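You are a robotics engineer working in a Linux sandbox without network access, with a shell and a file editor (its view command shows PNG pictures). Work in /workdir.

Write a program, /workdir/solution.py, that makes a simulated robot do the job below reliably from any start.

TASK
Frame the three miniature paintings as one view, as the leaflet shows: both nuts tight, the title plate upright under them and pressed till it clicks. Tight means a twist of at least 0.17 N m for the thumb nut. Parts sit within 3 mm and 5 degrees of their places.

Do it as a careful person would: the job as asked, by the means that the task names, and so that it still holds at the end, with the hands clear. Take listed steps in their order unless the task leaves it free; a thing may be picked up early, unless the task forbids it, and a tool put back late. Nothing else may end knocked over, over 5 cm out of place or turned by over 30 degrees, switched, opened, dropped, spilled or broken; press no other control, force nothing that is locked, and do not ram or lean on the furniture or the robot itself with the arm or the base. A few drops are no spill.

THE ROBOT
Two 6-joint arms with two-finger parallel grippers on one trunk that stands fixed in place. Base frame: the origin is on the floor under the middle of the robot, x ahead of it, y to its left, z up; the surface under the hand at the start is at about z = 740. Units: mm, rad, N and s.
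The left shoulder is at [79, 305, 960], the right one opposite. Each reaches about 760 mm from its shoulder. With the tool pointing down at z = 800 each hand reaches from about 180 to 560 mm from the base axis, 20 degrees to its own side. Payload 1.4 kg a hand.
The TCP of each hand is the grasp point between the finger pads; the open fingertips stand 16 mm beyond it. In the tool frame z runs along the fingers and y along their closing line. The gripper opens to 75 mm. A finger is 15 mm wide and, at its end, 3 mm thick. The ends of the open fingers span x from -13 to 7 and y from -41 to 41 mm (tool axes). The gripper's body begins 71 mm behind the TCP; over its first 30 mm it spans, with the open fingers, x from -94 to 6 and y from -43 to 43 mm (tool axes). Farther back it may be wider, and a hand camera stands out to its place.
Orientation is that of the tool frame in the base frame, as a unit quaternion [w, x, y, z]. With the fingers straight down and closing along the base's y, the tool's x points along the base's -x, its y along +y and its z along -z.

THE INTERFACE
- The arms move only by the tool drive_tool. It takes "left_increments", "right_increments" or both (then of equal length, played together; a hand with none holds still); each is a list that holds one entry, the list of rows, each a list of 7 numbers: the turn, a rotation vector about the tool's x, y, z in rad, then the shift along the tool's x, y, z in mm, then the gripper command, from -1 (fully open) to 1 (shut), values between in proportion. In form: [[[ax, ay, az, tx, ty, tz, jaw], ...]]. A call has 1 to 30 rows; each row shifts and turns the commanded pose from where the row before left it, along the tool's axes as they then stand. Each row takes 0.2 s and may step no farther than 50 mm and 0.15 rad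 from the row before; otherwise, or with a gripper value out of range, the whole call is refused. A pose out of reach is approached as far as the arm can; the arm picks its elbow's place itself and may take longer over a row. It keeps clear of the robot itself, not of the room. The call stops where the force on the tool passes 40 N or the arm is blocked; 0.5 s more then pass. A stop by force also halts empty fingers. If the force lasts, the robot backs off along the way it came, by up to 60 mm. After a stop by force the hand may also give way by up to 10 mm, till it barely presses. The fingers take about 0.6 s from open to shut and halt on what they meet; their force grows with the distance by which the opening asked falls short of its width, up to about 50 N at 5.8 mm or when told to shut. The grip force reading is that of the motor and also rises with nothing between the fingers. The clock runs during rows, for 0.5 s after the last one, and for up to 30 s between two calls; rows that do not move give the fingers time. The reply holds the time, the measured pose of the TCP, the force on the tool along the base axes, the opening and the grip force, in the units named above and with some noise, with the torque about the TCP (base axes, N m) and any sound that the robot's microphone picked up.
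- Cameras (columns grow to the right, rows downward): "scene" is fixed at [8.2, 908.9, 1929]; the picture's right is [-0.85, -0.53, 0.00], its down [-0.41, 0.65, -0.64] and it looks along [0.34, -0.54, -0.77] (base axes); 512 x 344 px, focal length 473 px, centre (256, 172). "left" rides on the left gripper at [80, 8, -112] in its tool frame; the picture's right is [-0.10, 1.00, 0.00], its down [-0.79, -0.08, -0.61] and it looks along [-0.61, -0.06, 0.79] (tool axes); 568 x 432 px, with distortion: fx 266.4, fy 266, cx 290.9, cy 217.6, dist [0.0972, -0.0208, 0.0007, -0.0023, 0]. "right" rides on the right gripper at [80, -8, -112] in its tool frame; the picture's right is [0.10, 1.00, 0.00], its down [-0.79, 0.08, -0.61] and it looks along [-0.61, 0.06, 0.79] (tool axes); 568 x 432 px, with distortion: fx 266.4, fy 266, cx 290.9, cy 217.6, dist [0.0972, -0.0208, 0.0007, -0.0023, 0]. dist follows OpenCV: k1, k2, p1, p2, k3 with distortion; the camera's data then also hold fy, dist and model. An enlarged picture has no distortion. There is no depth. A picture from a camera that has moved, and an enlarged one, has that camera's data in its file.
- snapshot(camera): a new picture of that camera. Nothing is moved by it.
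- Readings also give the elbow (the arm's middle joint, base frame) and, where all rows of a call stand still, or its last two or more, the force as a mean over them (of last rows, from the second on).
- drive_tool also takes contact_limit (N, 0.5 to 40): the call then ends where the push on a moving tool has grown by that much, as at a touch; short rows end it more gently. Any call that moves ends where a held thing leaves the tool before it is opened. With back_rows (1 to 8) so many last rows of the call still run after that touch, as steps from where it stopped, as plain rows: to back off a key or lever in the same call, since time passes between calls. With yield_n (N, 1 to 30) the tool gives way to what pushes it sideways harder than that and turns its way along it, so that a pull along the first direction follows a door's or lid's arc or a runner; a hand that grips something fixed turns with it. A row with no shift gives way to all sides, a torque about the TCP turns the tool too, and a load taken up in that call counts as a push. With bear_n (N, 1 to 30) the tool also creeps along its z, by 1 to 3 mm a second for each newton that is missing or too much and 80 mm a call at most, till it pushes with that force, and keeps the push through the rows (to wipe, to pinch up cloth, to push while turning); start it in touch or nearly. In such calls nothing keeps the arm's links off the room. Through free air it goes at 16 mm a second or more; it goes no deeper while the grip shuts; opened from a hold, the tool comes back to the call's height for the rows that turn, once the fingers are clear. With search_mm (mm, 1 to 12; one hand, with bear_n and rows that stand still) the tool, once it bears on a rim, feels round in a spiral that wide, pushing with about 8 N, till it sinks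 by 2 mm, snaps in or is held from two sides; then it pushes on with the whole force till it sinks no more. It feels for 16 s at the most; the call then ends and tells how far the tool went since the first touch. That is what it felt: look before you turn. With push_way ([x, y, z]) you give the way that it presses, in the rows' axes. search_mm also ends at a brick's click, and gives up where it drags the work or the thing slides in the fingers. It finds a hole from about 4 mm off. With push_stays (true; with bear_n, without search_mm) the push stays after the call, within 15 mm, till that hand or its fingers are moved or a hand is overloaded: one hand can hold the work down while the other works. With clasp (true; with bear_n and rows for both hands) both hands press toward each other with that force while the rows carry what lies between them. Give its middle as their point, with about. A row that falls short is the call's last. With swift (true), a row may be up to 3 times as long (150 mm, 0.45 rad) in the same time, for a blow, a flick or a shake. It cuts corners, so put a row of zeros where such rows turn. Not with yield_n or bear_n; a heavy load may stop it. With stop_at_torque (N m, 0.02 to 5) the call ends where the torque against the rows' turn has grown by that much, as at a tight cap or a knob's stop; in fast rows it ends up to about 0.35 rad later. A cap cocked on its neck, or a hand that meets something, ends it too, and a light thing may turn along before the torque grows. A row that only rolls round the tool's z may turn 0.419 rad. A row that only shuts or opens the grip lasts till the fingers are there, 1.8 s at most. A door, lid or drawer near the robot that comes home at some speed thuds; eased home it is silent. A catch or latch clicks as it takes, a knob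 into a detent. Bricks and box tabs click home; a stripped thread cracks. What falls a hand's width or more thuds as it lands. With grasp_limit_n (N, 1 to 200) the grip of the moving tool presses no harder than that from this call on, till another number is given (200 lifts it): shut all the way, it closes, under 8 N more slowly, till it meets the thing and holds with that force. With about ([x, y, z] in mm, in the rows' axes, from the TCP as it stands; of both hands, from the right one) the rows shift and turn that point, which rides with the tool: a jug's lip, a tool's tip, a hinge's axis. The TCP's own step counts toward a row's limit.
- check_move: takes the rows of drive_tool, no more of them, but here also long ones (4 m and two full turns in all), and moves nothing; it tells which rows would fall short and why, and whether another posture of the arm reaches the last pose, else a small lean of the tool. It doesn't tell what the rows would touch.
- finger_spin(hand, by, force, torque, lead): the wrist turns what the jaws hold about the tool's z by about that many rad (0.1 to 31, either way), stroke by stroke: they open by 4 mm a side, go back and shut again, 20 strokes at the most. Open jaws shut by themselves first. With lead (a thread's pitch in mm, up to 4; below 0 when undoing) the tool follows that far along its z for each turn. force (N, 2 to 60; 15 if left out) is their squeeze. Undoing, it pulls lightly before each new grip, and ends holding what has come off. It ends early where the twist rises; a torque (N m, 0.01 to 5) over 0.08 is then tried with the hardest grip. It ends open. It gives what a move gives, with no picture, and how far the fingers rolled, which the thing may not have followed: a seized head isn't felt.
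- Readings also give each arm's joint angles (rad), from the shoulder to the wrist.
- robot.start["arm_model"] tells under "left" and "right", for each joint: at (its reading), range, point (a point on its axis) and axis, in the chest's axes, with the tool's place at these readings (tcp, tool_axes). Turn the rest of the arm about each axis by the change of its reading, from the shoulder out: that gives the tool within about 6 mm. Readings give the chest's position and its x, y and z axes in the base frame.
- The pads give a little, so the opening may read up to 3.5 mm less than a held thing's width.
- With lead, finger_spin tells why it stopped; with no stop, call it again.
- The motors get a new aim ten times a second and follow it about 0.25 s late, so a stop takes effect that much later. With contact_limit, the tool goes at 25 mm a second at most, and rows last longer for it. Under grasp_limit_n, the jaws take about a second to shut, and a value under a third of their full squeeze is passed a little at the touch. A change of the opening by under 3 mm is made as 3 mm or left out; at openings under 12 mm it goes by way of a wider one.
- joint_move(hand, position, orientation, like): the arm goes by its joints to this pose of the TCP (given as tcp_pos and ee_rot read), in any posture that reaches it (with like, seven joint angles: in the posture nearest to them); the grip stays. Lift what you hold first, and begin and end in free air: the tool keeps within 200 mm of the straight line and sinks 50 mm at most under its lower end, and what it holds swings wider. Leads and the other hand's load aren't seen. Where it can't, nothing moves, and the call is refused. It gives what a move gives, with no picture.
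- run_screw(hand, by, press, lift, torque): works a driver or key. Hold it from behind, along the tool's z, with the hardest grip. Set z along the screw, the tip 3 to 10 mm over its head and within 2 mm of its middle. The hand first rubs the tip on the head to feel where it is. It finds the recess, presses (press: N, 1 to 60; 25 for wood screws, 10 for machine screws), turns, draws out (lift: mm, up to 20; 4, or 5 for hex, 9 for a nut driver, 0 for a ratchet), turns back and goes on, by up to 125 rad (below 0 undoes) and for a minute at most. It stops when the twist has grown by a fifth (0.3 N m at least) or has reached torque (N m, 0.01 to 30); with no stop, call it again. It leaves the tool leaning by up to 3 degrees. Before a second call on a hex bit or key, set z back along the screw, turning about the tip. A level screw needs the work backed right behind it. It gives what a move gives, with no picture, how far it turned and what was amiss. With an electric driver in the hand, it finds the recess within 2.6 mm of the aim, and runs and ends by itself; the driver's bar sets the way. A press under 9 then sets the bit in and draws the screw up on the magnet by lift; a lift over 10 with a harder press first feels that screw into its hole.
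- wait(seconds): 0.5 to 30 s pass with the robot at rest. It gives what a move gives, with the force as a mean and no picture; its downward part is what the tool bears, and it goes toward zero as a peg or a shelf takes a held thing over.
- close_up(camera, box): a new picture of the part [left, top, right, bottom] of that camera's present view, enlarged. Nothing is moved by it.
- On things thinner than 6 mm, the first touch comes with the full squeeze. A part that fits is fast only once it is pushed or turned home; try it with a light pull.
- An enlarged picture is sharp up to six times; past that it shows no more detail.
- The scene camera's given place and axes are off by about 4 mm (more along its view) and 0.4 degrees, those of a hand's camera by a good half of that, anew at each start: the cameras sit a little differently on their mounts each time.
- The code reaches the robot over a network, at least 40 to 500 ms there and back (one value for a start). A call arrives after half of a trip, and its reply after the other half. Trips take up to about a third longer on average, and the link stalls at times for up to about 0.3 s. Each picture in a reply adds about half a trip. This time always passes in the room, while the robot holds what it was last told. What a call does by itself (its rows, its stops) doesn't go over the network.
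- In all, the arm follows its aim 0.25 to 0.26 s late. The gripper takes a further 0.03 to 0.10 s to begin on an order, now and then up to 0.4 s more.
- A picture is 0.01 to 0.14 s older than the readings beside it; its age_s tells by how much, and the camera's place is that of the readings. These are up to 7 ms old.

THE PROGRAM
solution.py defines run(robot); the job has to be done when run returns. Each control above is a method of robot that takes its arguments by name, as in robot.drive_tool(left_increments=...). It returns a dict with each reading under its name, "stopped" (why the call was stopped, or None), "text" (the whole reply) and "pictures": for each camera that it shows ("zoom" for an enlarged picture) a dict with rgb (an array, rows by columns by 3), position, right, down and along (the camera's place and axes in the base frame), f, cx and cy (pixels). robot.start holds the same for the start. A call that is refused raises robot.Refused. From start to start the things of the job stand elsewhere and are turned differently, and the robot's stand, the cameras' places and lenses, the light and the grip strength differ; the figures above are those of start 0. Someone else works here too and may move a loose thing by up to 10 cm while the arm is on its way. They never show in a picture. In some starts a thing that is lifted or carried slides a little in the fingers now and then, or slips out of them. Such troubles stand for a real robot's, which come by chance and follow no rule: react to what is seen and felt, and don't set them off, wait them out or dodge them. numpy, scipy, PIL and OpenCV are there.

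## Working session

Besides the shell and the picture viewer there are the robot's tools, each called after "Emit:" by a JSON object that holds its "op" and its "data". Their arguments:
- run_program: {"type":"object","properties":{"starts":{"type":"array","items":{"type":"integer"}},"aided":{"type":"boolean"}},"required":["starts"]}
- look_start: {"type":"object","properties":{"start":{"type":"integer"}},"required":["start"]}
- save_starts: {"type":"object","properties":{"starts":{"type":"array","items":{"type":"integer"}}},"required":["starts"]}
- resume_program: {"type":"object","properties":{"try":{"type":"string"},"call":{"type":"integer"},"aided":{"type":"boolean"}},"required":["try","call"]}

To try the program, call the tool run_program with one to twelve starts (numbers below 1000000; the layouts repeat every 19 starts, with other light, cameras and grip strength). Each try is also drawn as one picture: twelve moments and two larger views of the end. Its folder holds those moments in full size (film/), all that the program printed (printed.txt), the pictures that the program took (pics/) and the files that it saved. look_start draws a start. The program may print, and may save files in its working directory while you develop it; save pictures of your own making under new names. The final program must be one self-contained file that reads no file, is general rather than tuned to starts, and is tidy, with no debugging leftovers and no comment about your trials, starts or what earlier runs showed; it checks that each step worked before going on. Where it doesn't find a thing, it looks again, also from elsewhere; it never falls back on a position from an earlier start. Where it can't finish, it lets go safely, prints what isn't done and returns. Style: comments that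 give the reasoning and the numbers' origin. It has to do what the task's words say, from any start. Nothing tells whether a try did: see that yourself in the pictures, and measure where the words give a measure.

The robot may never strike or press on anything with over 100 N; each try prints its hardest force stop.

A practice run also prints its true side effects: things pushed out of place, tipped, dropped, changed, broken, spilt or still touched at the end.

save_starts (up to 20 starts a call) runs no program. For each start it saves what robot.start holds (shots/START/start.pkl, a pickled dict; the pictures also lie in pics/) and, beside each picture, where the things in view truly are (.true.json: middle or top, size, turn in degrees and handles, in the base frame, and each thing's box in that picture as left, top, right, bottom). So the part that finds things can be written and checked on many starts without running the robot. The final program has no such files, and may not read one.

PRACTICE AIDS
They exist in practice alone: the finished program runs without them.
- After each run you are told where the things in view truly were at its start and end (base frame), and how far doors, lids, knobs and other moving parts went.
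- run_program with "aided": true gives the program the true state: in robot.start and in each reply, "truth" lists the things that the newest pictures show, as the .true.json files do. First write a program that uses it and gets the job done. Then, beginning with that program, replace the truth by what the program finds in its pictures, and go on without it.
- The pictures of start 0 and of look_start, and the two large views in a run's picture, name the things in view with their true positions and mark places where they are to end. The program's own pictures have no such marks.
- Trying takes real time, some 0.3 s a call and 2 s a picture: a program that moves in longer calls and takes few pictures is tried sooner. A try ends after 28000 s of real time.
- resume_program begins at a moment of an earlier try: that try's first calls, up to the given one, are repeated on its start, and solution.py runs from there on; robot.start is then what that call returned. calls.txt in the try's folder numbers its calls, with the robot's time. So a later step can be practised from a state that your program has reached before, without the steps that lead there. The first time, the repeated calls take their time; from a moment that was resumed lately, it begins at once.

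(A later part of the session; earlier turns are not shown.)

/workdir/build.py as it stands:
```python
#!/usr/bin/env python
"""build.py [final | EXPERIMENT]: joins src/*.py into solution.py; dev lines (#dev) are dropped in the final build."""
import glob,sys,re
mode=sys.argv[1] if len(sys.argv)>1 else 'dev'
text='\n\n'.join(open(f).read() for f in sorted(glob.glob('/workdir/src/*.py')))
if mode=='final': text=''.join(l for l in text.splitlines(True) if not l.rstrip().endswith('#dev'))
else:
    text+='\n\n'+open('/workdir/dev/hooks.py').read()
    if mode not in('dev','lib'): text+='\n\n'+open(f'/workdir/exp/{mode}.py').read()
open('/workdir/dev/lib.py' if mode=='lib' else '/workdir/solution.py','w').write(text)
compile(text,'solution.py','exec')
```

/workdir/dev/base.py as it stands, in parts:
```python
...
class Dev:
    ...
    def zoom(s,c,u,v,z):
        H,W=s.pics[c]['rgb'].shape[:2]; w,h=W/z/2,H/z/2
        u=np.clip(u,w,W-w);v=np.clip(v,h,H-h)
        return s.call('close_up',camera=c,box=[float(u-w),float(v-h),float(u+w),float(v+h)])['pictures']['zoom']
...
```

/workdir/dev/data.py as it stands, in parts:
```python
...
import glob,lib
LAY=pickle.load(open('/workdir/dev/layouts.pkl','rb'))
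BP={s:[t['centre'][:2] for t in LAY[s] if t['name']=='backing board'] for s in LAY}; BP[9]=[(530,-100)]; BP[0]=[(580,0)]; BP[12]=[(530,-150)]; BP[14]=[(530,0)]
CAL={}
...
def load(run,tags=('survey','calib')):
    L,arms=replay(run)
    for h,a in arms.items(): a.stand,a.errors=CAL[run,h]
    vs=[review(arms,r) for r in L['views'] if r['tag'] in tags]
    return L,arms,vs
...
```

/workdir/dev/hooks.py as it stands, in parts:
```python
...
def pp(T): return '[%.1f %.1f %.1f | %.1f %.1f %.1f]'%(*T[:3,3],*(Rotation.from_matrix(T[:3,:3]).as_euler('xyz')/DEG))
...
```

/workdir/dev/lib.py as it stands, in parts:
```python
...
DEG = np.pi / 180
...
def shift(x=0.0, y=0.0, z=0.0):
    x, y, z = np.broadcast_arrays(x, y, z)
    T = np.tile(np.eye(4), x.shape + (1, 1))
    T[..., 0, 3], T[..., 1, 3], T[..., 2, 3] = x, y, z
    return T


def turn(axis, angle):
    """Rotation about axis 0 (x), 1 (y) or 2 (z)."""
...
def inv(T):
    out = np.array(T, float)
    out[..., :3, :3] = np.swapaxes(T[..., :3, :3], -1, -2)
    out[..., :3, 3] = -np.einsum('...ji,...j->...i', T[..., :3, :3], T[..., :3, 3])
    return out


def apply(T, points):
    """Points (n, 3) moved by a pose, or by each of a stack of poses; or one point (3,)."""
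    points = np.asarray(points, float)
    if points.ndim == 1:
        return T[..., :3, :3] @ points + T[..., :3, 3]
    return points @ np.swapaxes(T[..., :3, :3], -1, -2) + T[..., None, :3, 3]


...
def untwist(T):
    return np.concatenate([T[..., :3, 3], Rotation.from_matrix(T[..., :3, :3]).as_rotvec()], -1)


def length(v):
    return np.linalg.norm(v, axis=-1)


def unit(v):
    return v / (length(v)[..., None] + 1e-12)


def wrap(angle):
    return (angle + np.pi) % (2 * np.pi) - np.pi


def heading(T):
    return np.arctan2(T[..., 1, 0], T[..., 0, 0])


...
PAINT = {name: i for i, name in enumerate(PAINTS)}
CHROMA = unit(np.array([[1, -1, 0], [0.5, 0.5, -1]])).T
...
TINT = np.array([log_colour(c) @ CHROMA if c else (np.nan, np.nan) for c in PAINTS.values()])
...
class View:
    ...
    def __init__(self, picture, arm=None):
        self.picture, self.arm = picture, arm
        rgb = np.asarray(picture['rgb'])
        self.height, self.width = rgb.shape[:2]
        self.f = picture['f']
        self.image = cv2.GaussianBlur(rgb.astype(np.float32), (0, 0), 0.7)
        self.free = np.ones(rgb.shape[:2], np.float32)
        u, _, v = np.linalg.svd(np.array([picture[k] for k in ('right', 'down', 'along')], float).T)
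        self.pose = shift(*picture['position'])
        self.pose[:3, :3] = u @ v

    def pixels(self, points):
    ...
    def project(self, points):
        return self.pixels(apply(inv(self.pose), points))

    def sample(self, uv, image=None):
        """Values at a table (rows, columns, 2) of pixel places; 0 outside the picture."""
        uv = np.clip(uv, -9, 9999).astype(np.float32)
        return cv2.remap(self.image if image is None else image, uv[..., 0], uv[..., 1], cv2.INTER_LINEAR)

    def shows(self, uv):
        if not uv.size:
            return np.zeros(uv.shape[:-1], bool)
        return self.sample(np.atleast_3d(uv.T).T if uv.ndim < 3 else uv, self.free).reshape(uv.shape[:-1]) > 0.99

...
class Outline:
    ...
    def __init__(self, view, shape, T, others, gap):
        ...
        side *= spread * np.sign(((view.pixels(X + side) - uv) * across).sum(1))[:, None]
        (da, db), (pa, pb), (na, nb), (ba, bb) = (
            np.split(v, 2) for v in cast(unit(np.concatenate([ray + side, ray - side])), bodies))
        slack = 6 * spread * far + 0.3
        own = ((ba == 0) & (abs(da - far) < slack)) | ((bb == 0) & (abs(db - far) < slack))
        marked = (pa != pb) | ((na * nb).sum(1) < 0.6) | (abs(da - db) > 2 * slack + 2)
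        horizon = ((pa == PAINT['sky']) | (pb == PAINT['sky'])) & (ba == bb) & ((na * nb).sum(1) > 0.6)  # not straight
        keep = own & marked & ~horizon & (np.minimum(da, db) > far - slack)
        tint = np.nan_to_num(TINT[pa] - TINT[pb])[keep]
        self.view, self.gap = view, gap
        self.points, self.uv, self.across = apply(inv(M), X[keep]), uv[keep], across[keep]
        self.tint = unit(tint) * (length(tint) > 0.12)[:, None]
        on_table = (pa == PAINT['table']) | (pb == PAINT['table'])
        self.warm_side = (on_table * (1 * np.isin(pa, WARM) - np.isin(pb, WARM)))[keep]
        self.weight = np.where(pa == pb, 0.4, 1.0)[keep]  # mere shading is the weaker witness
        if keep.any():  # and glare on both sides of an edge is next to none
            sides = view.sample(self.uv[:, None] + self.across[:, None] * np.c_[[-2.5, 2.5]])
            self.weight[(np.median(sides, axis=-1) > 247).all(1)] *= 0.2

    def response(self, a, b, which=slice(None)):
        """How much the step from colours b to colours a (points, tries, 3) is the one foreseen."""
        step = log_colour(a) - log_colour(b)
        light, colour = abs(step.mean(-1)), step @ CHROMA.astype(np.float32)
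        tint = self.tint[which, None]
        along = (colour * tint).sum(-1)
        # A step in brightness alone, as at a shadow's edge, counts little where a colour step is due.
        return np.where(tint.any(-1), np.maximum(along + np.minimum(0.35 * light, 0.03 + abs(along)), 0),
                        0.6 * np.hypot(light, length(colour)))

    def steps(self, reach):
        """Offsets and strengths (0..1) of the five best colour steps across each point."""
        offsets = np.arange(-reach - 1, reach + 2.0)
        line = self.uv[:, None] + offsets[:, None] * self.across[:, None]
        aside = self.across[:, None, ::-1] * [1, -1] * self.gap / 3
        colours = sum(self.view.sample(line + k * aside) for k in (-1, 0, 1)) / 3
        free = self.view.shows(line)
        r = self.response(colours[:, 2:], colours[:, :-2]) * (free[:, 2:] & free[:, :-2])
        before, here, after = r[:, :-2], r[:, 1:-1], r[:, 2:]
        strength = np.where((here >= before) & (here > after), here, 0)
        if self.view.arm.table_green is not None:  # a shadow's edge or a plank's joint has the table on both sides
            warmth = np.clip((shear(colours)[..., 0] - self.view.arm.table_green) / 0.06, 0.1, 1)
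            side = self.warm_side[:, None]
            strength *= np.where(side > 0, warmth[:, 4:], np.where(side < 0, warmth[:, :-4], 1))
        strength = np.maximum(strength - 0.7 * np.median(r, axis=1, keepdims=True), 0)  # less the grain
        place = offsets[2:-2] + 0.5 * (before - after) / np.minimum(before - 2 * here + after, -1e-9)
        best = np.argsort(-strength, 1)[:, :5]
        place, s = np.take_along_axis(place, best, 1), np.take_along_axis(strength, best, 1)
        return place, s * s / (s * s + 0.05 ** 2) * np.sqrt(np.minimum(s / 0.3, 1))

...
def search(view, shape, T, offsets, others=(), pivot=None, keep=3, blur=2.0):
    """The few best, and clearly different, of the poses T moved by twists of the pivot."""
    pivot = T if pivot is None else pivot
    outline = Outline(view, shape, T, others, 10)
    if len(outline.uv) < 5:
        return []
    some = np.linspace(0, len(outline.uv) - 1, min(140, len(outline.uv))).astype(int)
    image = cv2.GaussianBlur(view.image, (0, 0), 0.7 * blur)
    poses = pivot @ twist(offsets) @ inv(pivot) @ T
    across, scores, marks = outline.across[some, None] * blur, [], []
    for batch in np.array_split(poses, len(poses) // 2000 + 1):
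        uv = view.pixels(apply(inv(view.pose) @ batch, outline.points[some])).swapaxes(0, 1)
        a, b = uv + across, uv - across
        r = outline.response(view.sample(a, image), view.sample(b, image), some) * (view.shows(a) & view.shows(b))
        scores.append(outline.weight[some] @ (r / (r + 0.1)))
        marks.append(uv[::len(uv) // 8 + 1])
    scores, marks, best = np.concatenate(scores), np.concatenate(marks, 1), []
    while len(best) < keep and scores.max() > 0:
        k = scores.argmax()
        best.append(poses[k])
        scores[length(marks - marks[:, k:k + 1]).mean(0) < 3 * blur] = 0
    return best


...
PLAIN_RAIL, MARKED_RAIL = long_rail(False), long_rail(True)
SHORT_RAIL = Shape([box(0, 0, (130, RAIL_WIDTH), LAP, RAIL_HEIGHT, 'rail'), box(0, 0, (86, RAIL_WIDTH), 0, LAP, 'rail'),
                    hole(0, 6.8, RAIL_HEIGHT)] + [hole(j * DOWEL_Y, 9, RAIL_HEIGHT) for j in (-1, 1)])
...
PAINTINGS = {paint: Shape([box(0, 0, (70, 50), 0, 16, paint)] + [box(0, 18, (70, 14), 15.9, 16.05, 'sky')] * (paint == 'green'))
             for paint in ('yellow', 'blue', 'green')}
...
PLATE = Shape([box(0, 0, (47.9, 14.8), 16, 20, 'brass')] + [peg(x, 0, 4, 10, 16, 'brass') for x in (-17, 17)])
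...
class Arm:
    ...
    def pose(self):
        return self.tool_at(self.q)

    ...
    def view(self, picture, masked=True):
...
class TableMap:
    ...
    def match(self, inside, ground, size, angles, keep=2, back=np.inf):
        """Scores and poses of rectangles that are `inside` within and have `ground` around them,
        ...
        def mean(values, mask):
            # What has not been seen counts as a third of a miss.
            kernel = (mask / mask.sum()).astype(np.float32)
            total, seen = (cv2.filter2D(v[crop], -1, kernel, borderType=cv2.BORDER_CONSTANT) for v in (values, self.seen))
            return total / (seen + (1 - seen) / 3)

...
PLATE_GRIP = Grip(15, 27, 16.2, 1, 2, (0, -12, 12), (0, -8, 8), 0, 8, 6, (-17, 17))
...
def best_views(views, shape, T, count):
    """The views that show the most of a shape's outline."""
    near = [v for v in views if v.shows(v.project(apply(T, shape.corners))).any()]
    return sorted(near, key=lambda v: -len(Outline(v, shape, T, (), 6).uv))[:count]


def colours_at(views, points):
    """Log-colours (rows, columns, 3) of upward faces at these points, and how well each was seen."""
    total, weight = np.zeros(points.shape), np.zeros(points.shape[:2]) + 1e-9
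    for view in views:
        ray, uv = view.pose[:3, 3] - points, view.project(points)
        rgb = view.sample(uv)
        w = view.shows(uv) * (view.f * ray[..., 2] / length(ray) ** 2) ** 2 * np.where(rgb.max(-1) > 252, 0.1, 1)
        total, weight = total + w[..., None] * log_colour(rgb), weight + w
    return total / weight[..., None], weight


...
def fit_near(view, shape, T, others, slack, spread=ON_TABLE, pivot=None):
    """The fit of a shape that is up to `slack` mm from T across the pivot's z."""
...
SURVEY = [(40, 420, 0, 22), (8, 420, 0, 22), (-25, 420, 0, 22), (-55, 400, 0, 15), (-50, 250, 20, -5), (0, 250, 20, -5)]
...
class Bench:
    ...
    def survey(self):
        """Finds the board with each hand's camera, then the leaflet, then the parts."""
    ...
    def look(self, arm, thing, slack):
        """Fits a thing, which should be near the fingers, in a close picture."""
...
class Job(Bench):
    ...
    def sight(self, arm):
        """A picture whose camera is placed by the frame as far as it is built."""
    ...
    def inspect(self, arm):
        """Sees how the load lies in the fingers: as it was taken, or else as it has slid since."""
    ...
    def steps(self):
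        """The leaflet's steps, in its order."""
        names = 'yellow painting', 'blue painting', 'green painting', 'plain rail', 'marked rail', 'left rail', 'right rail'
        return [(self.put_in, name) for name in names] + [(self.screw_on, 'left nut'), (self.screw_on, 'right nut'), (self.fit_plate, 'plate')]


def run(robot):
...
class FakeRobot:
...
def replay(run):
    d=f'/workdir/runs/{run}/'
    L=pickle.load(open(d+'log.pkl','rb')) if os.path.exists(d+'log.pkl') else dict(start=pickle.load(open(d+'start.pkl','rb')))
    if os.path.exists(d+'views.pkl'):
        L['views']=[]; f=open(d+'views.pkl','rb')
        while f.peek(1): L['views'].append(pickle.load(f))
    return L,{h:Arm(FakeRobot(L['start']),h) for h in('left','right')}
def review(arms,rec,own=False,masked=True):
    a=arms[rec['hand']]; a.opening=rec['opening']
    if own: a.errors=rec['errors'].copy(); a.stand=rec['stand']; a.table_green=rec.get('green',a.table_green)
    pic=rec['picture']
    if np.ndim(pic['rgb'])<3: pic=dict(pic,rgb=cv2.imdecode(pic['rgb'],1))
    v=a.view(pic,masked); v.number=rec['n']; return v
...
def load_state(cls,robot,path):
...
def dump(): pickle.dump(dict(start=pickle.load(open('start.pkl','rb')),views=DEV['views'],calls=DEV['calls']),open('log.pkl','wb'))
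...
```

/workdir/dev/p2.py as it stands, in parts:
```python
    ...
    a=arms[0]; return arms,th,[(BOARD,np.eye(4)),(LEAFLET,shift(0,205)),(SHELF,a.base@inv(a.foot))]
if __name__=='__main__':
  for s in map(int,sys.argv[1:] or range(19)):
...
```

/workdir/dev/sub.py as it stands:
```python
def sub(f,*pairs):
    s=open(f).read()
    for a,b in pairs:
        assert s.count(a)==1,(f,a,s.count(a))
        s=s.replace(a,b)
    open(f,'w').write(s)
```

View /tmp/m.png

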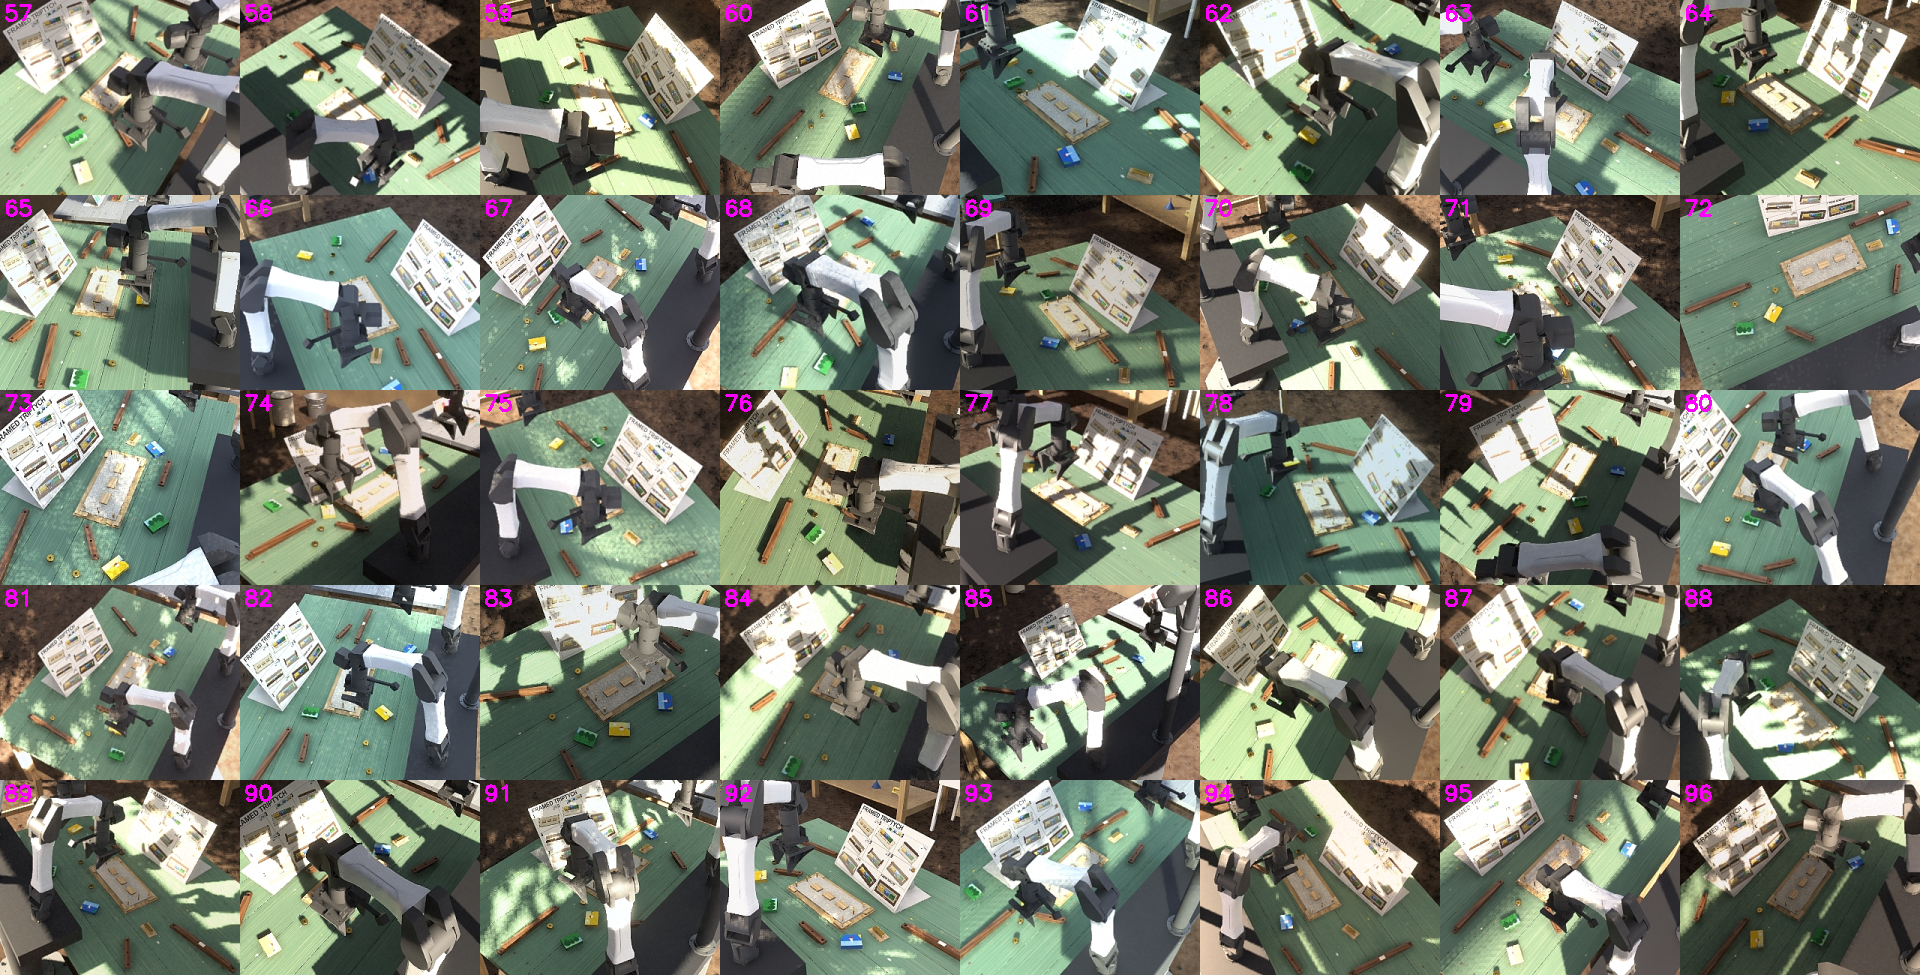

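```bash
cd /workdir; cat > dev/bs.py <<'E'
"""offline survey benchmark: bs.py RUN ..."""
import sys,lib
from lib import *
from multiprocessing import Pool
LAY=pickle.load(open('/workdir/dev/layouts.pkl','rb'))
BP={s:[t['centre'][:2] for t in LAY[s] if t['name']=='backing board'] for s in LAY}; BP[9]=[(530,-100)]; BP[0]=[(580,0)]; BP[12]=[(530,-150)]; BP[14]=[(530,0)]
def truth(run):
    s=int(run.split('start')[1])%19; W=turn(2,np.pi/2)@shift(-BP[s][0][0],-BP[s][0][1],-740)
    return [(t['name'],W@shift(*t['centre'][:2],740)@turn(2,t['yaw']*DEG)) for t in LAY[s]]
KEY={'plain':'long','marked':'long','yellow':'paint','blue':'paint','green':'paint','plate':'title','left rail':'short','right rail':'short','nut':'nut'}
def err(run,t):
    if t.pose is None: return np.inf,0
    key=next(v for k,v in KEY.items() if k in t.name)
    return min((length((T-t.pose)[:2,3]),abs(wrap(2*(heading(T)-heading(t.pose))))/2/DEG*(key!='nut')) for n,T in truth(run) if key in n)
class Off(Job):
    def __init__(s,run):
        s.L,_=replay(run); Job.__init__(s,FakeRobot(s.L['start'])); s.todo={}; s.log=[]
        for a in s.arms:
            R=[r for r in s.L['views'] if r['hand']==a.name and r['n']>0]
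            plain=[r for r in R if r['picture']['f']<270]; zoom=[r for r in R if r['picture']['f']>270 and r['n']<60]
            second=[r for r in plain[6:12] if r['n']<75 and r['opening']>70]
            s.todo[a]=dict(first=plain[:6],fingers=zoom[0],board=[r for r in zoom[1:4] if r['picture']['f']<430],second=second if len(second)==6 else [])
            a.close_up=lambda *_,a=a,**k: s.get(a,s.todo[a]['fingers'],False)
    def get(s,a,r,masked=True): return review({a.name:a},r,masked=masked)
    def sweep(s,a,st): return [s.get(a,r) for r in s.todo[a]['first' if st is SURVEY else 'second']]
    def board_views(s,a): return (s.get(a,r) for r in s.todo[a]['board'])
    def park(s,a): pass
    def find(s,things,views,*a): s.views=views; return Job.find(s,things,views,*a)
def one(run,verbose=False):
    b=Off(run); log=[]; lib.say=lambda *a: log.append(a); t0=time.time()
    try: b.survey()
    except Setback as e: return b,'%s FAILED %s'%(run,e)+''.join('\n   '+' '.join(map(str,l)) for l in log if verbose or l[0]=='board')
    sc={l[1]:l[2] for l in log if l[0]=='find'}; E=[err(run,t) for t in b.things.values()]
    out='%s %2.0fs n%d sight %s '%(run[:3]+run[9:],time.time()-t0,len(b.views),' '.join('%d(%.1f)'%(len(a.sightings),np.median(a.misfit)) for a in b.arms))
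    out+=' '.join('%s%s/%s'%(n[0]+n.split()[-1][0],sc[n][1:],'%.0f'%e[0] if e[0]<8 and e[1]<8 else 'XX' if np.isfinite(e[0]) else '--') for n,e in zip(b.things,E))
    return b,out+''.join('\n   '+' '.join(map(str,l)) for l in log if verbose)
def text(run): return one(run,'-v' in sys.argv)[1]
if __name__=='__main__':
    import glob; cv2.setNumThreads(1)
    runs=sorted(os.path.basename(d) for p in sys.argv[1:] if p[0]!='-' for d in glob.glob('runs/'+p))
    with Pool(2) as p:
        for t in p.imap(text,runs): print(t,flush=True)
E
export OMP_NUM_THREADS=1 OPENBLAS_NUM_THREADS=1; time ./py dev/bs.py '031_*'
```

```text
03138 21s n30 sight 2(2.0) 5(1.8) pr.63/XX mr.31/2 yp.27/XX bp.54/1 gp.16/-- pp.17/-- lr.23/-- rr.23/-- ln.20/-- rn.20/--
03139 22s n30 sight 4(2.5) 6(1.6) pr.53/-- mr.25/1 yp.44/2 bp.45/1 gp.63/1 pp.41/1 lr.20/-- rr.20/-- ln.28/2 rn.25/--
03140 14s n18 sight 6(1.4) 8(1.3) pr.66/1 mr.57/1 yp.67/2 bp.72/1 gp.59/1 pp.55/1 lr.62/1 rr.54/1 ln.45/1 rn.43/2
03141 13s n18 sight 6(1.4) 8(1.7) pr.70/1 mr.50/2 yp.67/1 bp.52/1 gp.68/2 pp.53/1 lr.49/0 rr.43/2 ln.60/1 rn.49/0
03143 14s n18 sight 6(1.5) 8(2.3) pr.60/4 mr.46/1 yp.88/2 bp.64/1 gp.75/1 pp.62/1 lr.58/1 rr.52/1 ln.48/2 rn.47/3
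03145 23s n30 sight 5(2.7) 8(2.1) pr.59/1 mr.53/2 yp.00/-- bp.45/1 gp.54/1 pp.34/2 lr.58/0 rr.50/1 ln.42/1 rn.39/1
03146 14s n18 sight 7(1.2) 8(1.7) pr.66/2 mr.62/1 yp.76/1 bp.56/0 gp.53/1 pp.52/1 lr.57/1 rr.56/0 ln.40/2 rn.38/1
03147 14s n18 sight 6(1.4) 8(1.6) pr.65/1 mr.51/1 yp.63/2 bp.60/1 gp.53/1 pp.55/0 lr.58/1 rr.55/0 ln.43/XX rn.43/1
03148 13s n18 sight 7(1.7) 8(2.9) pr.64/2 mr.55/0 yp.40/1 bp.40/1 gp.64/1 pp.42/1 lr.58/1 rr.54/1 ln.54/1 rn.45/2
03149 15s n18 sight 6(2.7) 8(2.7) pr.62/1 mr.55/2 yp.53/1 bp.58/4 gp.58/2 pp.46/1 lr.51/1 rr.48/1 ln.44/1 rn.41/1
03150 25s n30 sight 4(1.4) 6(2.7) pr.60/2 mr.24/-- yp.49/1 bp.16/-- gp.63/1 pp.54/2 lr.66/2 rr.64/1 ln.53/2 rn.42/1
03156 12s n18 sight 6(1.4) 8(1.7) pr.74/2 mr.61/1 yp.62/3 bp.55/0 gp.79/1 pp.54/0 lr.60/1 rr.59/1 ln.53/1 rn.46/0
real	1m41.948s
user	3m16.166s
sys	0m3.760s
```

```bash
cd /workdir; for s in 38 39 50 47; do echo == $s; grep "find\|sight\|board [0-9.]* [0-9] \|misfit" runs/031_start$s/log.txt | grep -v "#[0-9][0-9][0-9]" | cut -c6-100 | head -64 | paste - - | column -t -s$'\t' | head -32; done
```

```text
== 38
== 39
== 50
== 47bash: column: command not found
bash: column: command not found
bash: column: command not found
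bash: column: command not found
```

```bash
cd /workdir; cat > dev/bm.py <<'E'
"""bm.py RUN...: class maps of the offline survey with true and found places"""
from bs import *
PAL=np.array([(60,80,70),(255,255,255),(228,197,145),(170,60,40),(255,140,0),(255,255,0),(0,80,255),(0,255,0),(255,0,255),(0,255,255)],np.float32)
def map_image(M):
    im=(M.shares@PAL[:M.shares.shape[-1]])[::-1,:,::-1].astype(np.uint8).copy(); im[M.seen[::-1]==0]=(40,0,40); return im
def px(M,p): return ((p[...,:2]-M.origin)/M.CELL*[1,-1]+[0,M.places.shape[0]-1])
def pic(run):
    b,t=one(run); print(t)
    M=TableMap(b.views,(0,20),(640,300)); im=cv2.resize(map_image(M),None,fx=1.5,fy=1.5)
    for n,T in truth(run): cv2.circle(im,tuple((1.5*px(M,T[:3,3])).astype(int).tolist()),2,(0,0,255),-1)
    for t in b.things.values():
        if t.pose is not None: cv2.polylines(im,[(1.5*px(M,apply(t.pose,t.shape.corners[[0,2,6,4]]*1.15))).astype(np.int32)],True,(255,0,255))
    cv2.putText(im,run,(4,16),0,.55,(255,255,255),1); return im
if __name__=='__main__':
    with Pool(2) as p: ims=p.map(pic,sys.argv[1:])
    ims+=[0*ims[0]]*(len(ims)%2)
    cv2.imwrite('/tmp/m.png',np.vstack([np.hstack(ims[i:i+2]) for i in range(0,len(ims),2)]))
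E
export OMP_NUM_THREADS=1 OPENBLAS_NUM_THREADS=1; ./py dev/bm.py 031_start38 031_start39 031_start45 031_start50 031_start47 031_start48 && echo ok;  grep "find" runs/031_start39/log.txt | head -20 | cut -c6-90
```

```text
03138 21s n30 sight 2(2.0) 5(1.8) pr.63/XX mr.31/2 yp.27/XX bp.54/1 gp.16/-- pp.17/-- lr.23/-- rr.23/-- ln.20/-- rn.20/--
03145 22s n30 sight 5(2.7) 8(2.1) pr.59/1 mr.53/2 yp.00/-- bp.45/1 gp.54/1 pp.34/2 lr.58/0 rr.50/1 ln.42/1 rn.39/1
03147 13s n18 sight 6(1.4) 8(1.6) pr.65/1 mr.51/1 yp.63/2 bp.60/1 gp.53/1 pp.55/0 lr.58/1 rr.55/0 ln.43/XX rn.43/1
03139 22s n30 sight 4(2.5) 6(1.6) pr.53/-- mr.25/1 yp.44/2 bp.45/1 gp.63/1 pp.41/1 lr.20/-- rr.20/-- ln.28/2 rn.25/--
03150 23s n30 sight 4(1.4) 6(2.7) pr.60/2 mr.24/-- yp.49/1 bp.16/-- gp.63/1 pp.54/2 lr.66/2 rr.64/1 ln.53/2 rn.42/1
03148 12s n18 sight 7(1.7) 8(2.9) pr.64/2 mr.55/0 yp.40/1 bp.40/1 gp.64/1 pp.42/1 lr.58/1 rr.54/1 ln.54/1 rn.45/2
ok
#42 find plain rail 0.54 [449.3 155.0 -0.2 | -0.2 0.1 74.9]
#42 find marked rail 0.22 [-416.2 101.4 -1.1 | 0.0 0.1 3.8]
#42 find yellow painting 0.43 [-324.5 15.6 0.3 | 0.1 -0.0 38.7]
#42 find blue painting 0.53 [237.0 -150.5 -2.0 | 0.1 0.1 146.6]
#42 find green painting 0.61 [-185.5 -192.4 -1.1 | -0.2 0.1 -176.3]
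#42 find plate 0.41 [316.3 30.2 -0.9 | 0.2 0.0 5.0]
#42 find left rail 0.24 [-337.1 102.5 -2.0 | 0.0 0.1 1.9]
#42 find right rail 0.24 [-337.1 102.5 -2.0 | 0.0 0.1 1.9]
#42 find left nut 0.41 [-529.5 -19.4 0.2 | -0.1 -0.1 0.6]
#42 find right nut 0.34 [-216.5 85.3 -1.7 | 0.1 0.1 2.6]
#67 find plain rail 0.53 [451.2 156.5 -2.3 | -0.1 -0.2 74.8]
#67 find marked rail 0.25 [-416.9 102.5 -1.4 | 0.1 0.0 2.4]
#67 find yellow painting 0.44 [-324.6 15.6 0.3 | 0.1 -0.0 38.6]
#67 find blue painting 0.45 [236.2 -150.7 -1.3 | 0.1 0.0 147.3]
#67 find green painting 0.63 [-185.5 -192.6 -1.2 | -0.3 0.1 3.2]
#67 find plate 0.41 [316.2 30.2 -0.8 | 0.2 0.0 5.1]
#67 find left rail 0.20 [-486.8 102.7 0.1 | 0.1 -0.1 2.8]
#67 find right rail 0.20 [-486.8 102.7 0.1 | 0.1 -0.1 2.8]
#67 find left nut 0.28 [-216.7 84.5 -0.2 | -0.0 -0.0 -1.5]
#67 find right nut 0.25 [-526.8 -15.5 -1.1 | 0.0 0.0 1.2]
```

View /tmp/m.png

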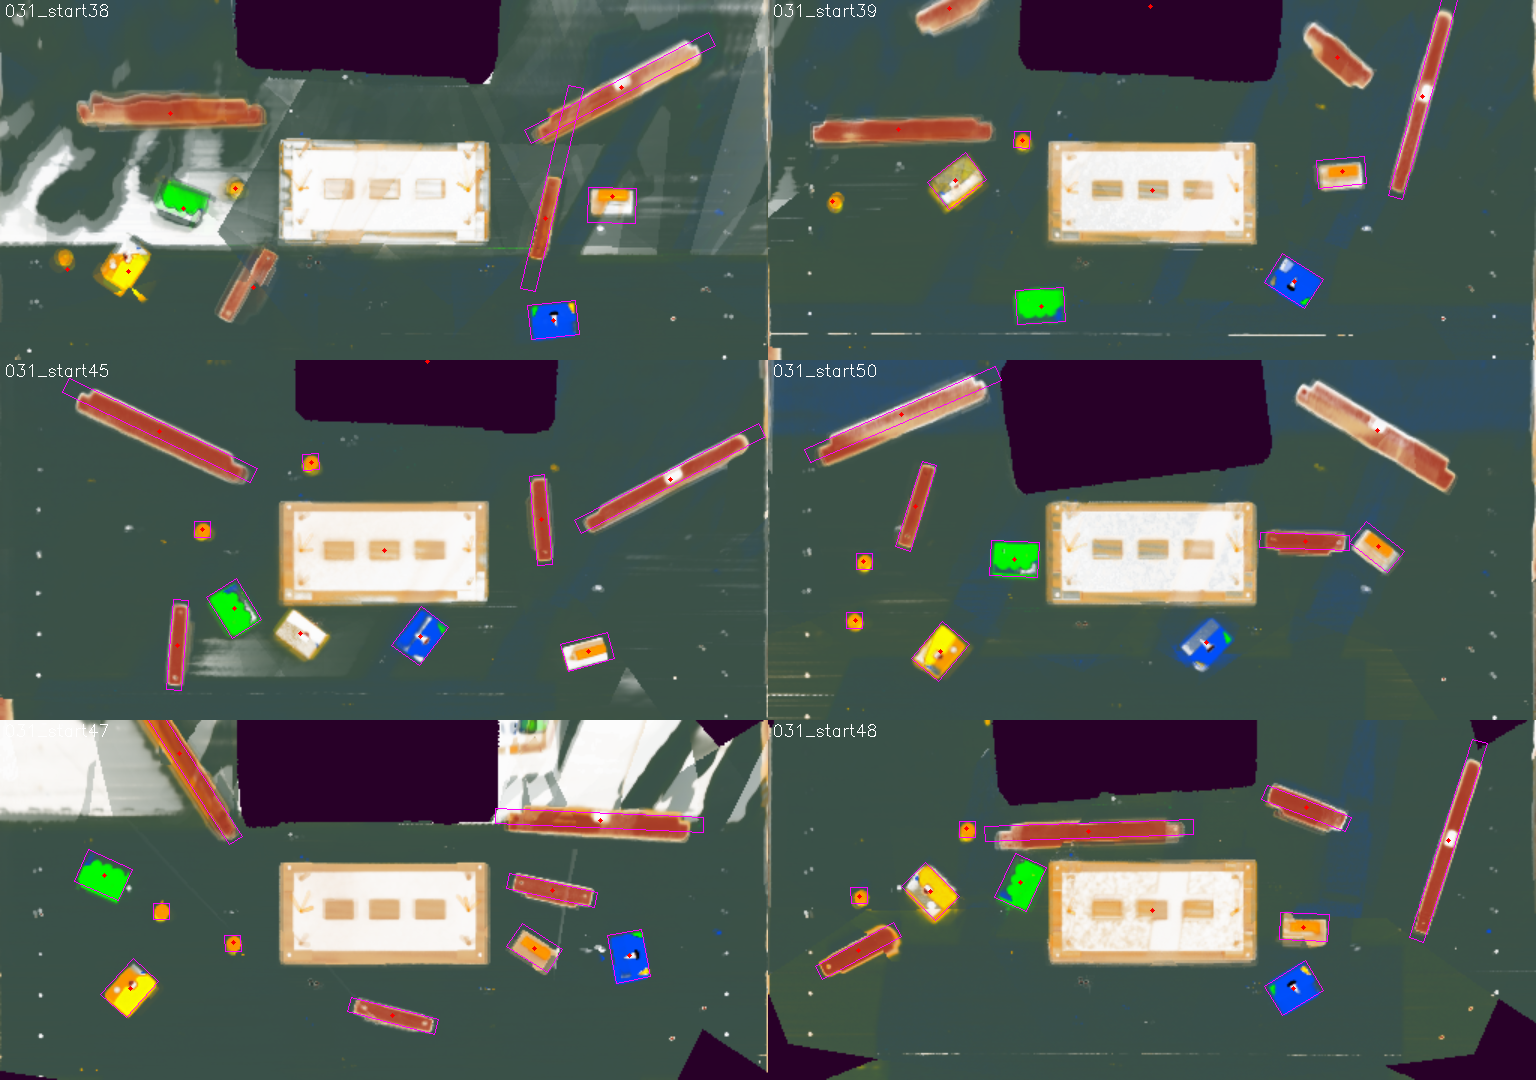

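```bash
cd /workdir; cat >> dev/hooks.py <<'E'
def crops(fit,size=300,pad=12):
    out=[];k=0
    for o in fit.outlines:
        uv=o.view.project(apply(fit.pose,o.points)); c=(uv.min(0)+uv.max(0))/2; r=np.ptp(uv,axis=0).max()/2+pad; s=size/2/r
        A=np.array([[s,0,size/2-s*c[0]],[0,s,size/2-s*c[1]]]); im=cv2.warpAffine(np.asarray(o.view.picture['rgb'])[...,::-1].copy(),A,(size,size),flags=cv2.INTER_CUBIC)
        for p in uv:
            cv2.circle(im,tuple(int(round(x*16)) for x in A@[*p,1]),24,(255,0,255) if fit.hits[k]>.25 else (0,0,255),-1,cv2.LINE_AA,4); k+=1
        cv2.putText(im,'#%d %.2f %d'%(o.view.number,fit.score,fit.support),(4,size-6),0,.5,(0,255,255),1)
        out.append(im)
    return out
def tile(ims,cols,out='/tmp/m.png'):
    ims=list(ims)+[0*ims[0]]*(-len(ims)%cols); cv2.imwrite(out,np.vstack([np.hstack(ims[i:i+cols]) for i in range(0,len(ims),cols)]))
E
./build.py lib; cat > /tmp/f.py <<'E'
from bs import *
ims=[]
for run,items in (('031_start39',[(PLAIN_RAIL,(-416,101)),(SHORT_RAIL,(310,220))]),('031_start50',[(MARKED_RAIL,(370,200)),(PAINTINGS['blue'],(90,-150))]),('031_start38',[(PLAIN_RAIL,(-350,130)),(PAINTINGS['green'],(-330,-30))])):
    b,t=one(run)
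    for shape,p in items:
        T=min((T for n,T in truth(run)),key=lambda T:length(T[:2,3]-p))
        if shape is PAINTINGS['green'] or 0: pass
        for v in best_views(b.views,shape,T,3):
            f=fit_near(v,shape,T,(),12); ims+=crops(f,310); print(run,v.number,v.arm.name,'%.2f'%f.score,pp(inv(T)@f.pose))
tile(ims,6)
E
./py /tmp/f.py && echo ok
```

```text
031_start39 5 left 0.62 [-5.6 -5.0 -0.9 | -0.1 0.0 0.1]
031_start39 7 left 0.55 [-1.9 0.6 -1.6 | -0.1 -0.1 -0.1]
031_start39 48 left 0.65 [-4.0 -1.3 -0.9 | -0.1 0.0 0.3]
031_start39 61 right 0.54 [-0.4 1.0 -0.8 | -0.0 -0.0 -0.6]
031_start39 17 right 0.51 [-0.0 -1.3 -0.3 | -0.0 0.0 -0.4]
031_start39 19 right 0.46 [-0.1 -0.2 -0.2 | 0.0 -0.0 -0.9]
031_start50 61 right 0.64 [-0.0 -1.6 -1.0 | 0.0 -0.1 -0.2]
031_start50 17 right 0.65 [-0.8 -1.6 -0.6 | -0.0 -0.2 -0.1]
031_start50 19 right 0.62 [-0.9 -1.3 -0.8 | 0.0 -0.1 -0.3]
031_start50 31 right 0.56 [-1.3 1.7 0.8 | -0.1 -0.0 -0.2]
031_start50 35 right 0.65 [0.5 -0.2 0.6 | 0.1 -0.1 0.3]
031_start50 67 right 0.36 [-1.0 -0.1 0.0 | -0.0 -0.0 0.2]
031_start38 48 left 0.55 [-0.7 -1.2 -1.2 | 0.0 0.0 0.1]
031_start38 46 left 0.48 [7.8 -11.7 -0.2 | 0.0 -0.1 -0.3]
031_start38 7 left 0.57 [6.0 -1.8 -0.4 | 0.0 -0.1 -1.0]
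031_start38 5 left 0.26 [3.2 -7.8 0.2 | -0.1 -0.1 -0.7]
031_start38 46 left 0.25 [7.6 -8.1 -0.0 | -0.0 -0.0 -0.6]
031_start38 54 left 0.30 [15.8 -10.4 0.1 | -0.0 0.0 0.9]
ok
```

View /tmp/m.png

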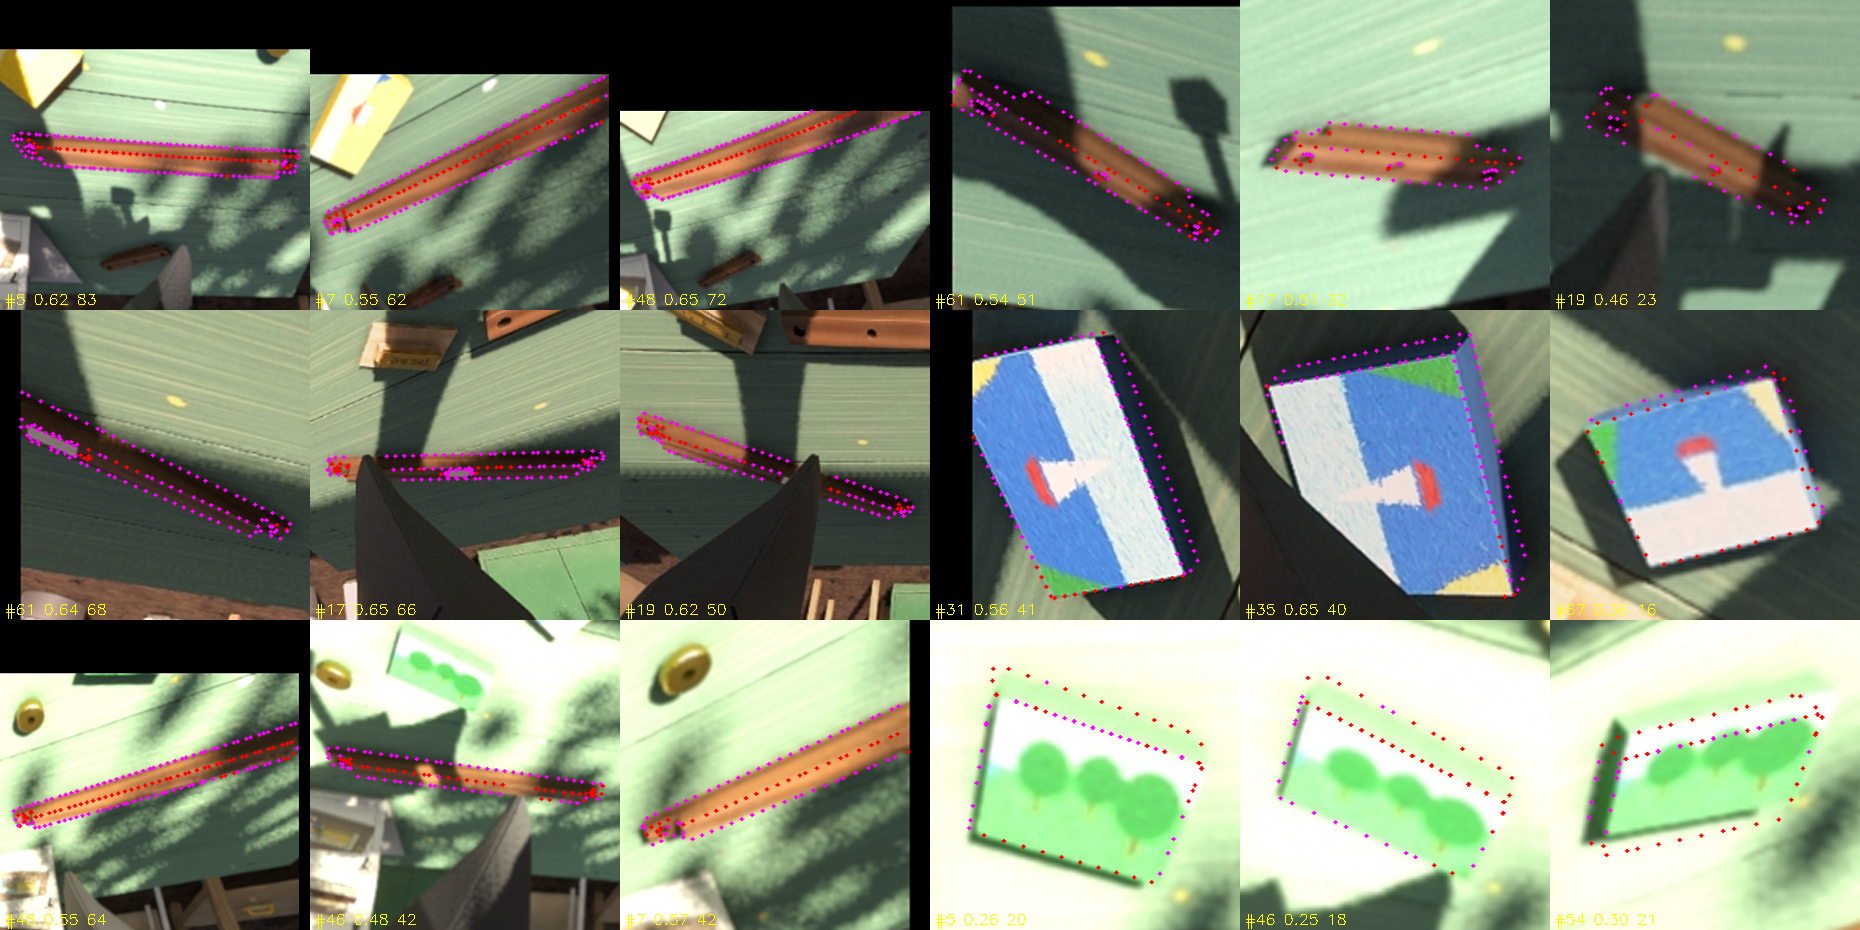

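```bash
cd /workdir; cat > /tmp/ed.py <<'E'
from sub import sub
sub('src/c_vision.py',
("""        self.free = np.ones(rgb.shape[:2], np.float32)
""","""        self.free = np.ones(rgb.shape[:2], np.float32)
        # In the sun, colours burn out channel by channel, at a level that differs between pictures.
        self.white = np.maximum(np.percentile(self.image[::3, ::3], 99.7, axis=(0, 1)), 205) - 10
        self.burnt = cv2.dilate((self.image > self.white).any(-1).astype(np.float32), np.ones((5, 5)))
"""),
("""        tint = np.nan_to_num(TINT[pa] - TINT[pb])[keep]
""",""),
("""        self.tint = unit(tint) * (length(tint) > 0.12)[:, None]
""","""        # The steps in colour that are due: as they are, and with one side or the other burnt out to white.
        (ta, wa), (tb, wb) = ((TINT[p], TINT[p] * (p == PAINT['rail'])[:, None]) for p in (pa[keep], pb[keep]))
        tints = np.nan_to_num([ta - tb, wa - tb, ta - wb]) * (pa != pb)[keep, None]
        self.tints = (unit(tints) * (length(tints) > 0.12)[..., None]).astype(np.float32)
"""),
("""(np.median(sides, axis=-1) > 247).all(1)""","""((sides > view.white).sum(-1) > 1).all(1)"""),
("""    def response(self, a, b, which=slice(None)):""","""    def response(self, a, b, burnt, which=slice(None)):"""),
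("""        light, colour = abs(step.mean(-1)), step @ CHROMA.astype(np.float32)
        tint = self.tint[which, None]
        along = (colour * tint).sum(-1)
        # A step in brightness alone, as at a shadow's edge, counts little where a colour step is due.
        return np.where(tint.any(-1), np.maximum(along + np.minimum(0.35 * light, 0.03 + abs(along)), 0),
                        0.6 * np.hypot(light, length(colour)))
""","""        light, colour = step.mean(-1), step @ CHROMA.astype(np.float32)
        plain, a_white, b_white = self.tints[:, which, None]
        tints = np.stack(np.broadcast_arrays(plain, np.where(light[..., None] > 0, a_white, b_white)))
        along = (colour * tints).sum(-1)
        # A step in brightness alone, as at a shadow's edge, counts little where a colour step is due.
        r = np.where(tints.any(-1), np.maximum(along + np.minimum(0.35 * abs(light), 0.03 + abs(along)), 0),
                     0.6 * np.hypot(light, length(colour)))
        return np.maximum(r[0], r[1] * burnt)
"""),
("""        r = self.response(colours[:, 2:], colours[:, :-2]) * (free[:, 2:] & free[:, :-2])
""","""        burnt = self.view.sample(line[:, 1:-1], self.view.burnt)
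        r = self.response(colours[:, 2:], colours[:, :-2], burnt) * (free[:, 2:] & free[:, :-2])
"""),
("""        r = outline.response(view.sample(a, image), view.sample(b, image), some) * (view.shows(a) & view.shows(b))
""","""        r = outline.response(view.sample(a, image), view.sample(b, image), view.sample(uv, view.burnt), some)
        r *= view.shows(a) & view.shows(b)
"""))
sub('src/g_things.py',("np.where(rgb.max(-1) > 252, 0.1, 1)","np.where((rgb > view.white).any(-1), 0.1, 1)"))
E
./py /tmp/ed.py; cp dev/lib.py dev/lib_old.py; ./build.py lib
cat > dev/bc.py <<'E'
"""close-fit benchmark: bc.py LIB KINDS RUN...  (kinds: s sight, l look, h held, b board views)"""
import sys,importlib,glob,re
lib=importlib.import_module(sys.argv[1]); globals().update(vars(lib)); sys.modules['lib']=lib
from multiprocessing import Pool
def cases(run,kinds,per=10):
    d=f'/workdir/runs/{run}/'; L,_=replay(run); V={v['n']:v for v in L['views']}
    states=sorted((int(os.path.basename(f).split('_')[0]),f) for f in glob.glob(d+'state/*.pkl'))
    out=[]
    for l in open(d+'log.txt'):
        m=re.match(r'\s*\d+ #(\d+) (board|look|held) (.*?)(\d\.\d\d) (\d+) ',l)
        if m and int(m[1]) in V and int(m[1])>states[0][0] and {'board':'s','look':'l','held':'h'}[m[2]] in kinds:
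            out.append((m[2],int(m[1]),m[3].strip(),V[int(m[1])],[f for n,f in states if n<int(m[1])][-1]))
    res=[]
    for k in 'board','look','held':
        c=[o for o in out if o[0]==k]; res+=[c[i] for i in sorted(set(np.linspace(0,len(c)-1,per).astype(int)))] if c else []
    return L,res
def bench(L,state,rec):
    os.chdir('/tmp'); R=FakeRobot(L['start']); b=load_state(Job,R,state); os.chdir('/workdir')
    a=b.arms[rec['hand']=='right']; v=review({a.name:a},rec,own=True)
    a.snapshot=a.close_up=lambda *x,**k: v
    a.load=rec['load'] and (b.things[rec['load'][0]],rec['load'][1]); a.taken=rec['taken']
    if a.load and a.load[0].grip is PLATE_GRIP and b.rest is None: b.rest=a.load[0].pose; a.load[0].shape=PLATE
    return b,a,v
def one(run):
    L,C=cases(run,sys.argv[2],int(os.environ.get('PER',10))); out=[]
    for kind,n,name,rec,state in C:
        b,a,v=bench(L,state,rec); F=[]; lib.show_fit=lambda f,t: F.append(f); a.learn=lambda *x: None
        try:
            if kind=='board': b.sight(a); d=untwist(inv(a.pose)@F[0].pose@a.pose); name='board'
            elif kind=='look':
                t=b.things[name]
                if t.pose is None: continue
                T=t.pose; b.look(a,t,9); d=untwist(inv(T)@F[0].pose)
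            else: name=a.load[0].name; b.inspect(a); d=untwist(a.taken[0]@inv(a.load[1]))
        except Exception as e: continue
        out.append((run,kind,n,name,F[0].score,F[0].support,d))
    return out
if __name__=='__main__':
    cv2.setNumThreads(1); runs=sorted(os.path.basename(d) for p in sys.argv[3:] for d in glob.glob('runs/'+p)); A=[]
    with Pool(2) as p:
        for o in p.imap(one,runs):
            A+=o; print(o[0][0][9:],' | '.join('%s %s'%(k,' '.join('%02.0f'%(100*r[4]) for r in o if r[1]==k)) for k in('board','look','held')),flush=True)
    pickle.dump(A,open('/tmp/bc_%s.pkl'%sys.argv[1],'wb'))
E
export OMP_NUM_THREADS=1 OPENBLAS_NUM_THREADS=1; time ./py dev/bc.py lib_old slh '031_*'; ./py dev/bc.py lib slh '031_*'
```

```text
real	0m0.360s
user	0m0.292s
sys	0m0.048s
```

```bash
cd /workdir; sed -i "s/globals().update(vars(lib))/globals().update({k:v for k,v in vars(lib).items() if k[:2]!='__'})/" dev/bc.py; export OMP_NUM_THREADS=1 OPENBLAS_NUM_THREADS=1; time ./py dev/bc.py lib_old slh '031_*'; ./py dev/bc.py lib slh '031_*'
```

```text
38 board  | look 41 45 31 39 34 50 | held 
39 board 46 44 54 44 43 37 45 45 45 44 | look 59 00 61 38 62 | held 63 54 68 57 65 59 75 75 76 71
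40 board 58 49 50 50 44 49 55 | look 72 74 00 | held 75 63 62 63 68 61 71
41 board 65 60 47 40 45 49 50 51 47 45 | look 85 76 56 50 53 51 50 | held 81 80 50 43 49 52 49 47 58 72
43 board 73 61 50 53 52 48 57 57 58 52 | look 97 77 67 74 66 06 57 69 66 | held 96 77 53 70 55 63 79 77 77 68
38 board  | look 43 46 31 44 38 54 | held 
39 board 48 46 55 48 46 42 46 46 46 48 | look 60 00 61 38 62 | held 63 58 68 57 65 59 75 75 76 67
40 board 58 49 50 50 45 50 55 | look 72 74 00 | held 75 63 62 63 68 61 71
41 board 65 60 47 40 45 50 50 51 47 45 | look 85 76 56 50 53 51 50 | held 81 80 50 43 49 52 49 47 60 71
43 board 73 69 52 57 56 50 57 57 63 56 | look 97 77 67 74 66 06 57 69 66 | held 96 81 52 70 56 63 78 78 77 68Traceback (most recent call last):
  File "/workdir/dev/bc.py", line 42, in <module>
    A+=o; print(o[0][0][9:],' | '.join('%s %s'%(k,' '.join('%02.0f'%(100*r[4]) for r in o if r[1]==k)) for k in('board','look','held')),flush=True)
                ~^^^
IndexError: list index out of range

real	0m8.159s
user	0m14.911s
sys	0m0.788s
Traceback (most recent call last):
  File "/workdir/dev/bc.py", line 42, in <module>
    A+=o; print(o[0][0][9:],' | '.join('%s %s'%(k,' '.join('%02.0f'%(100*r[4]) for r in o if r[1]==k)) for k in('board','look','held')),flush=True)
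                ~^^^
IndexError: list index out of range
```

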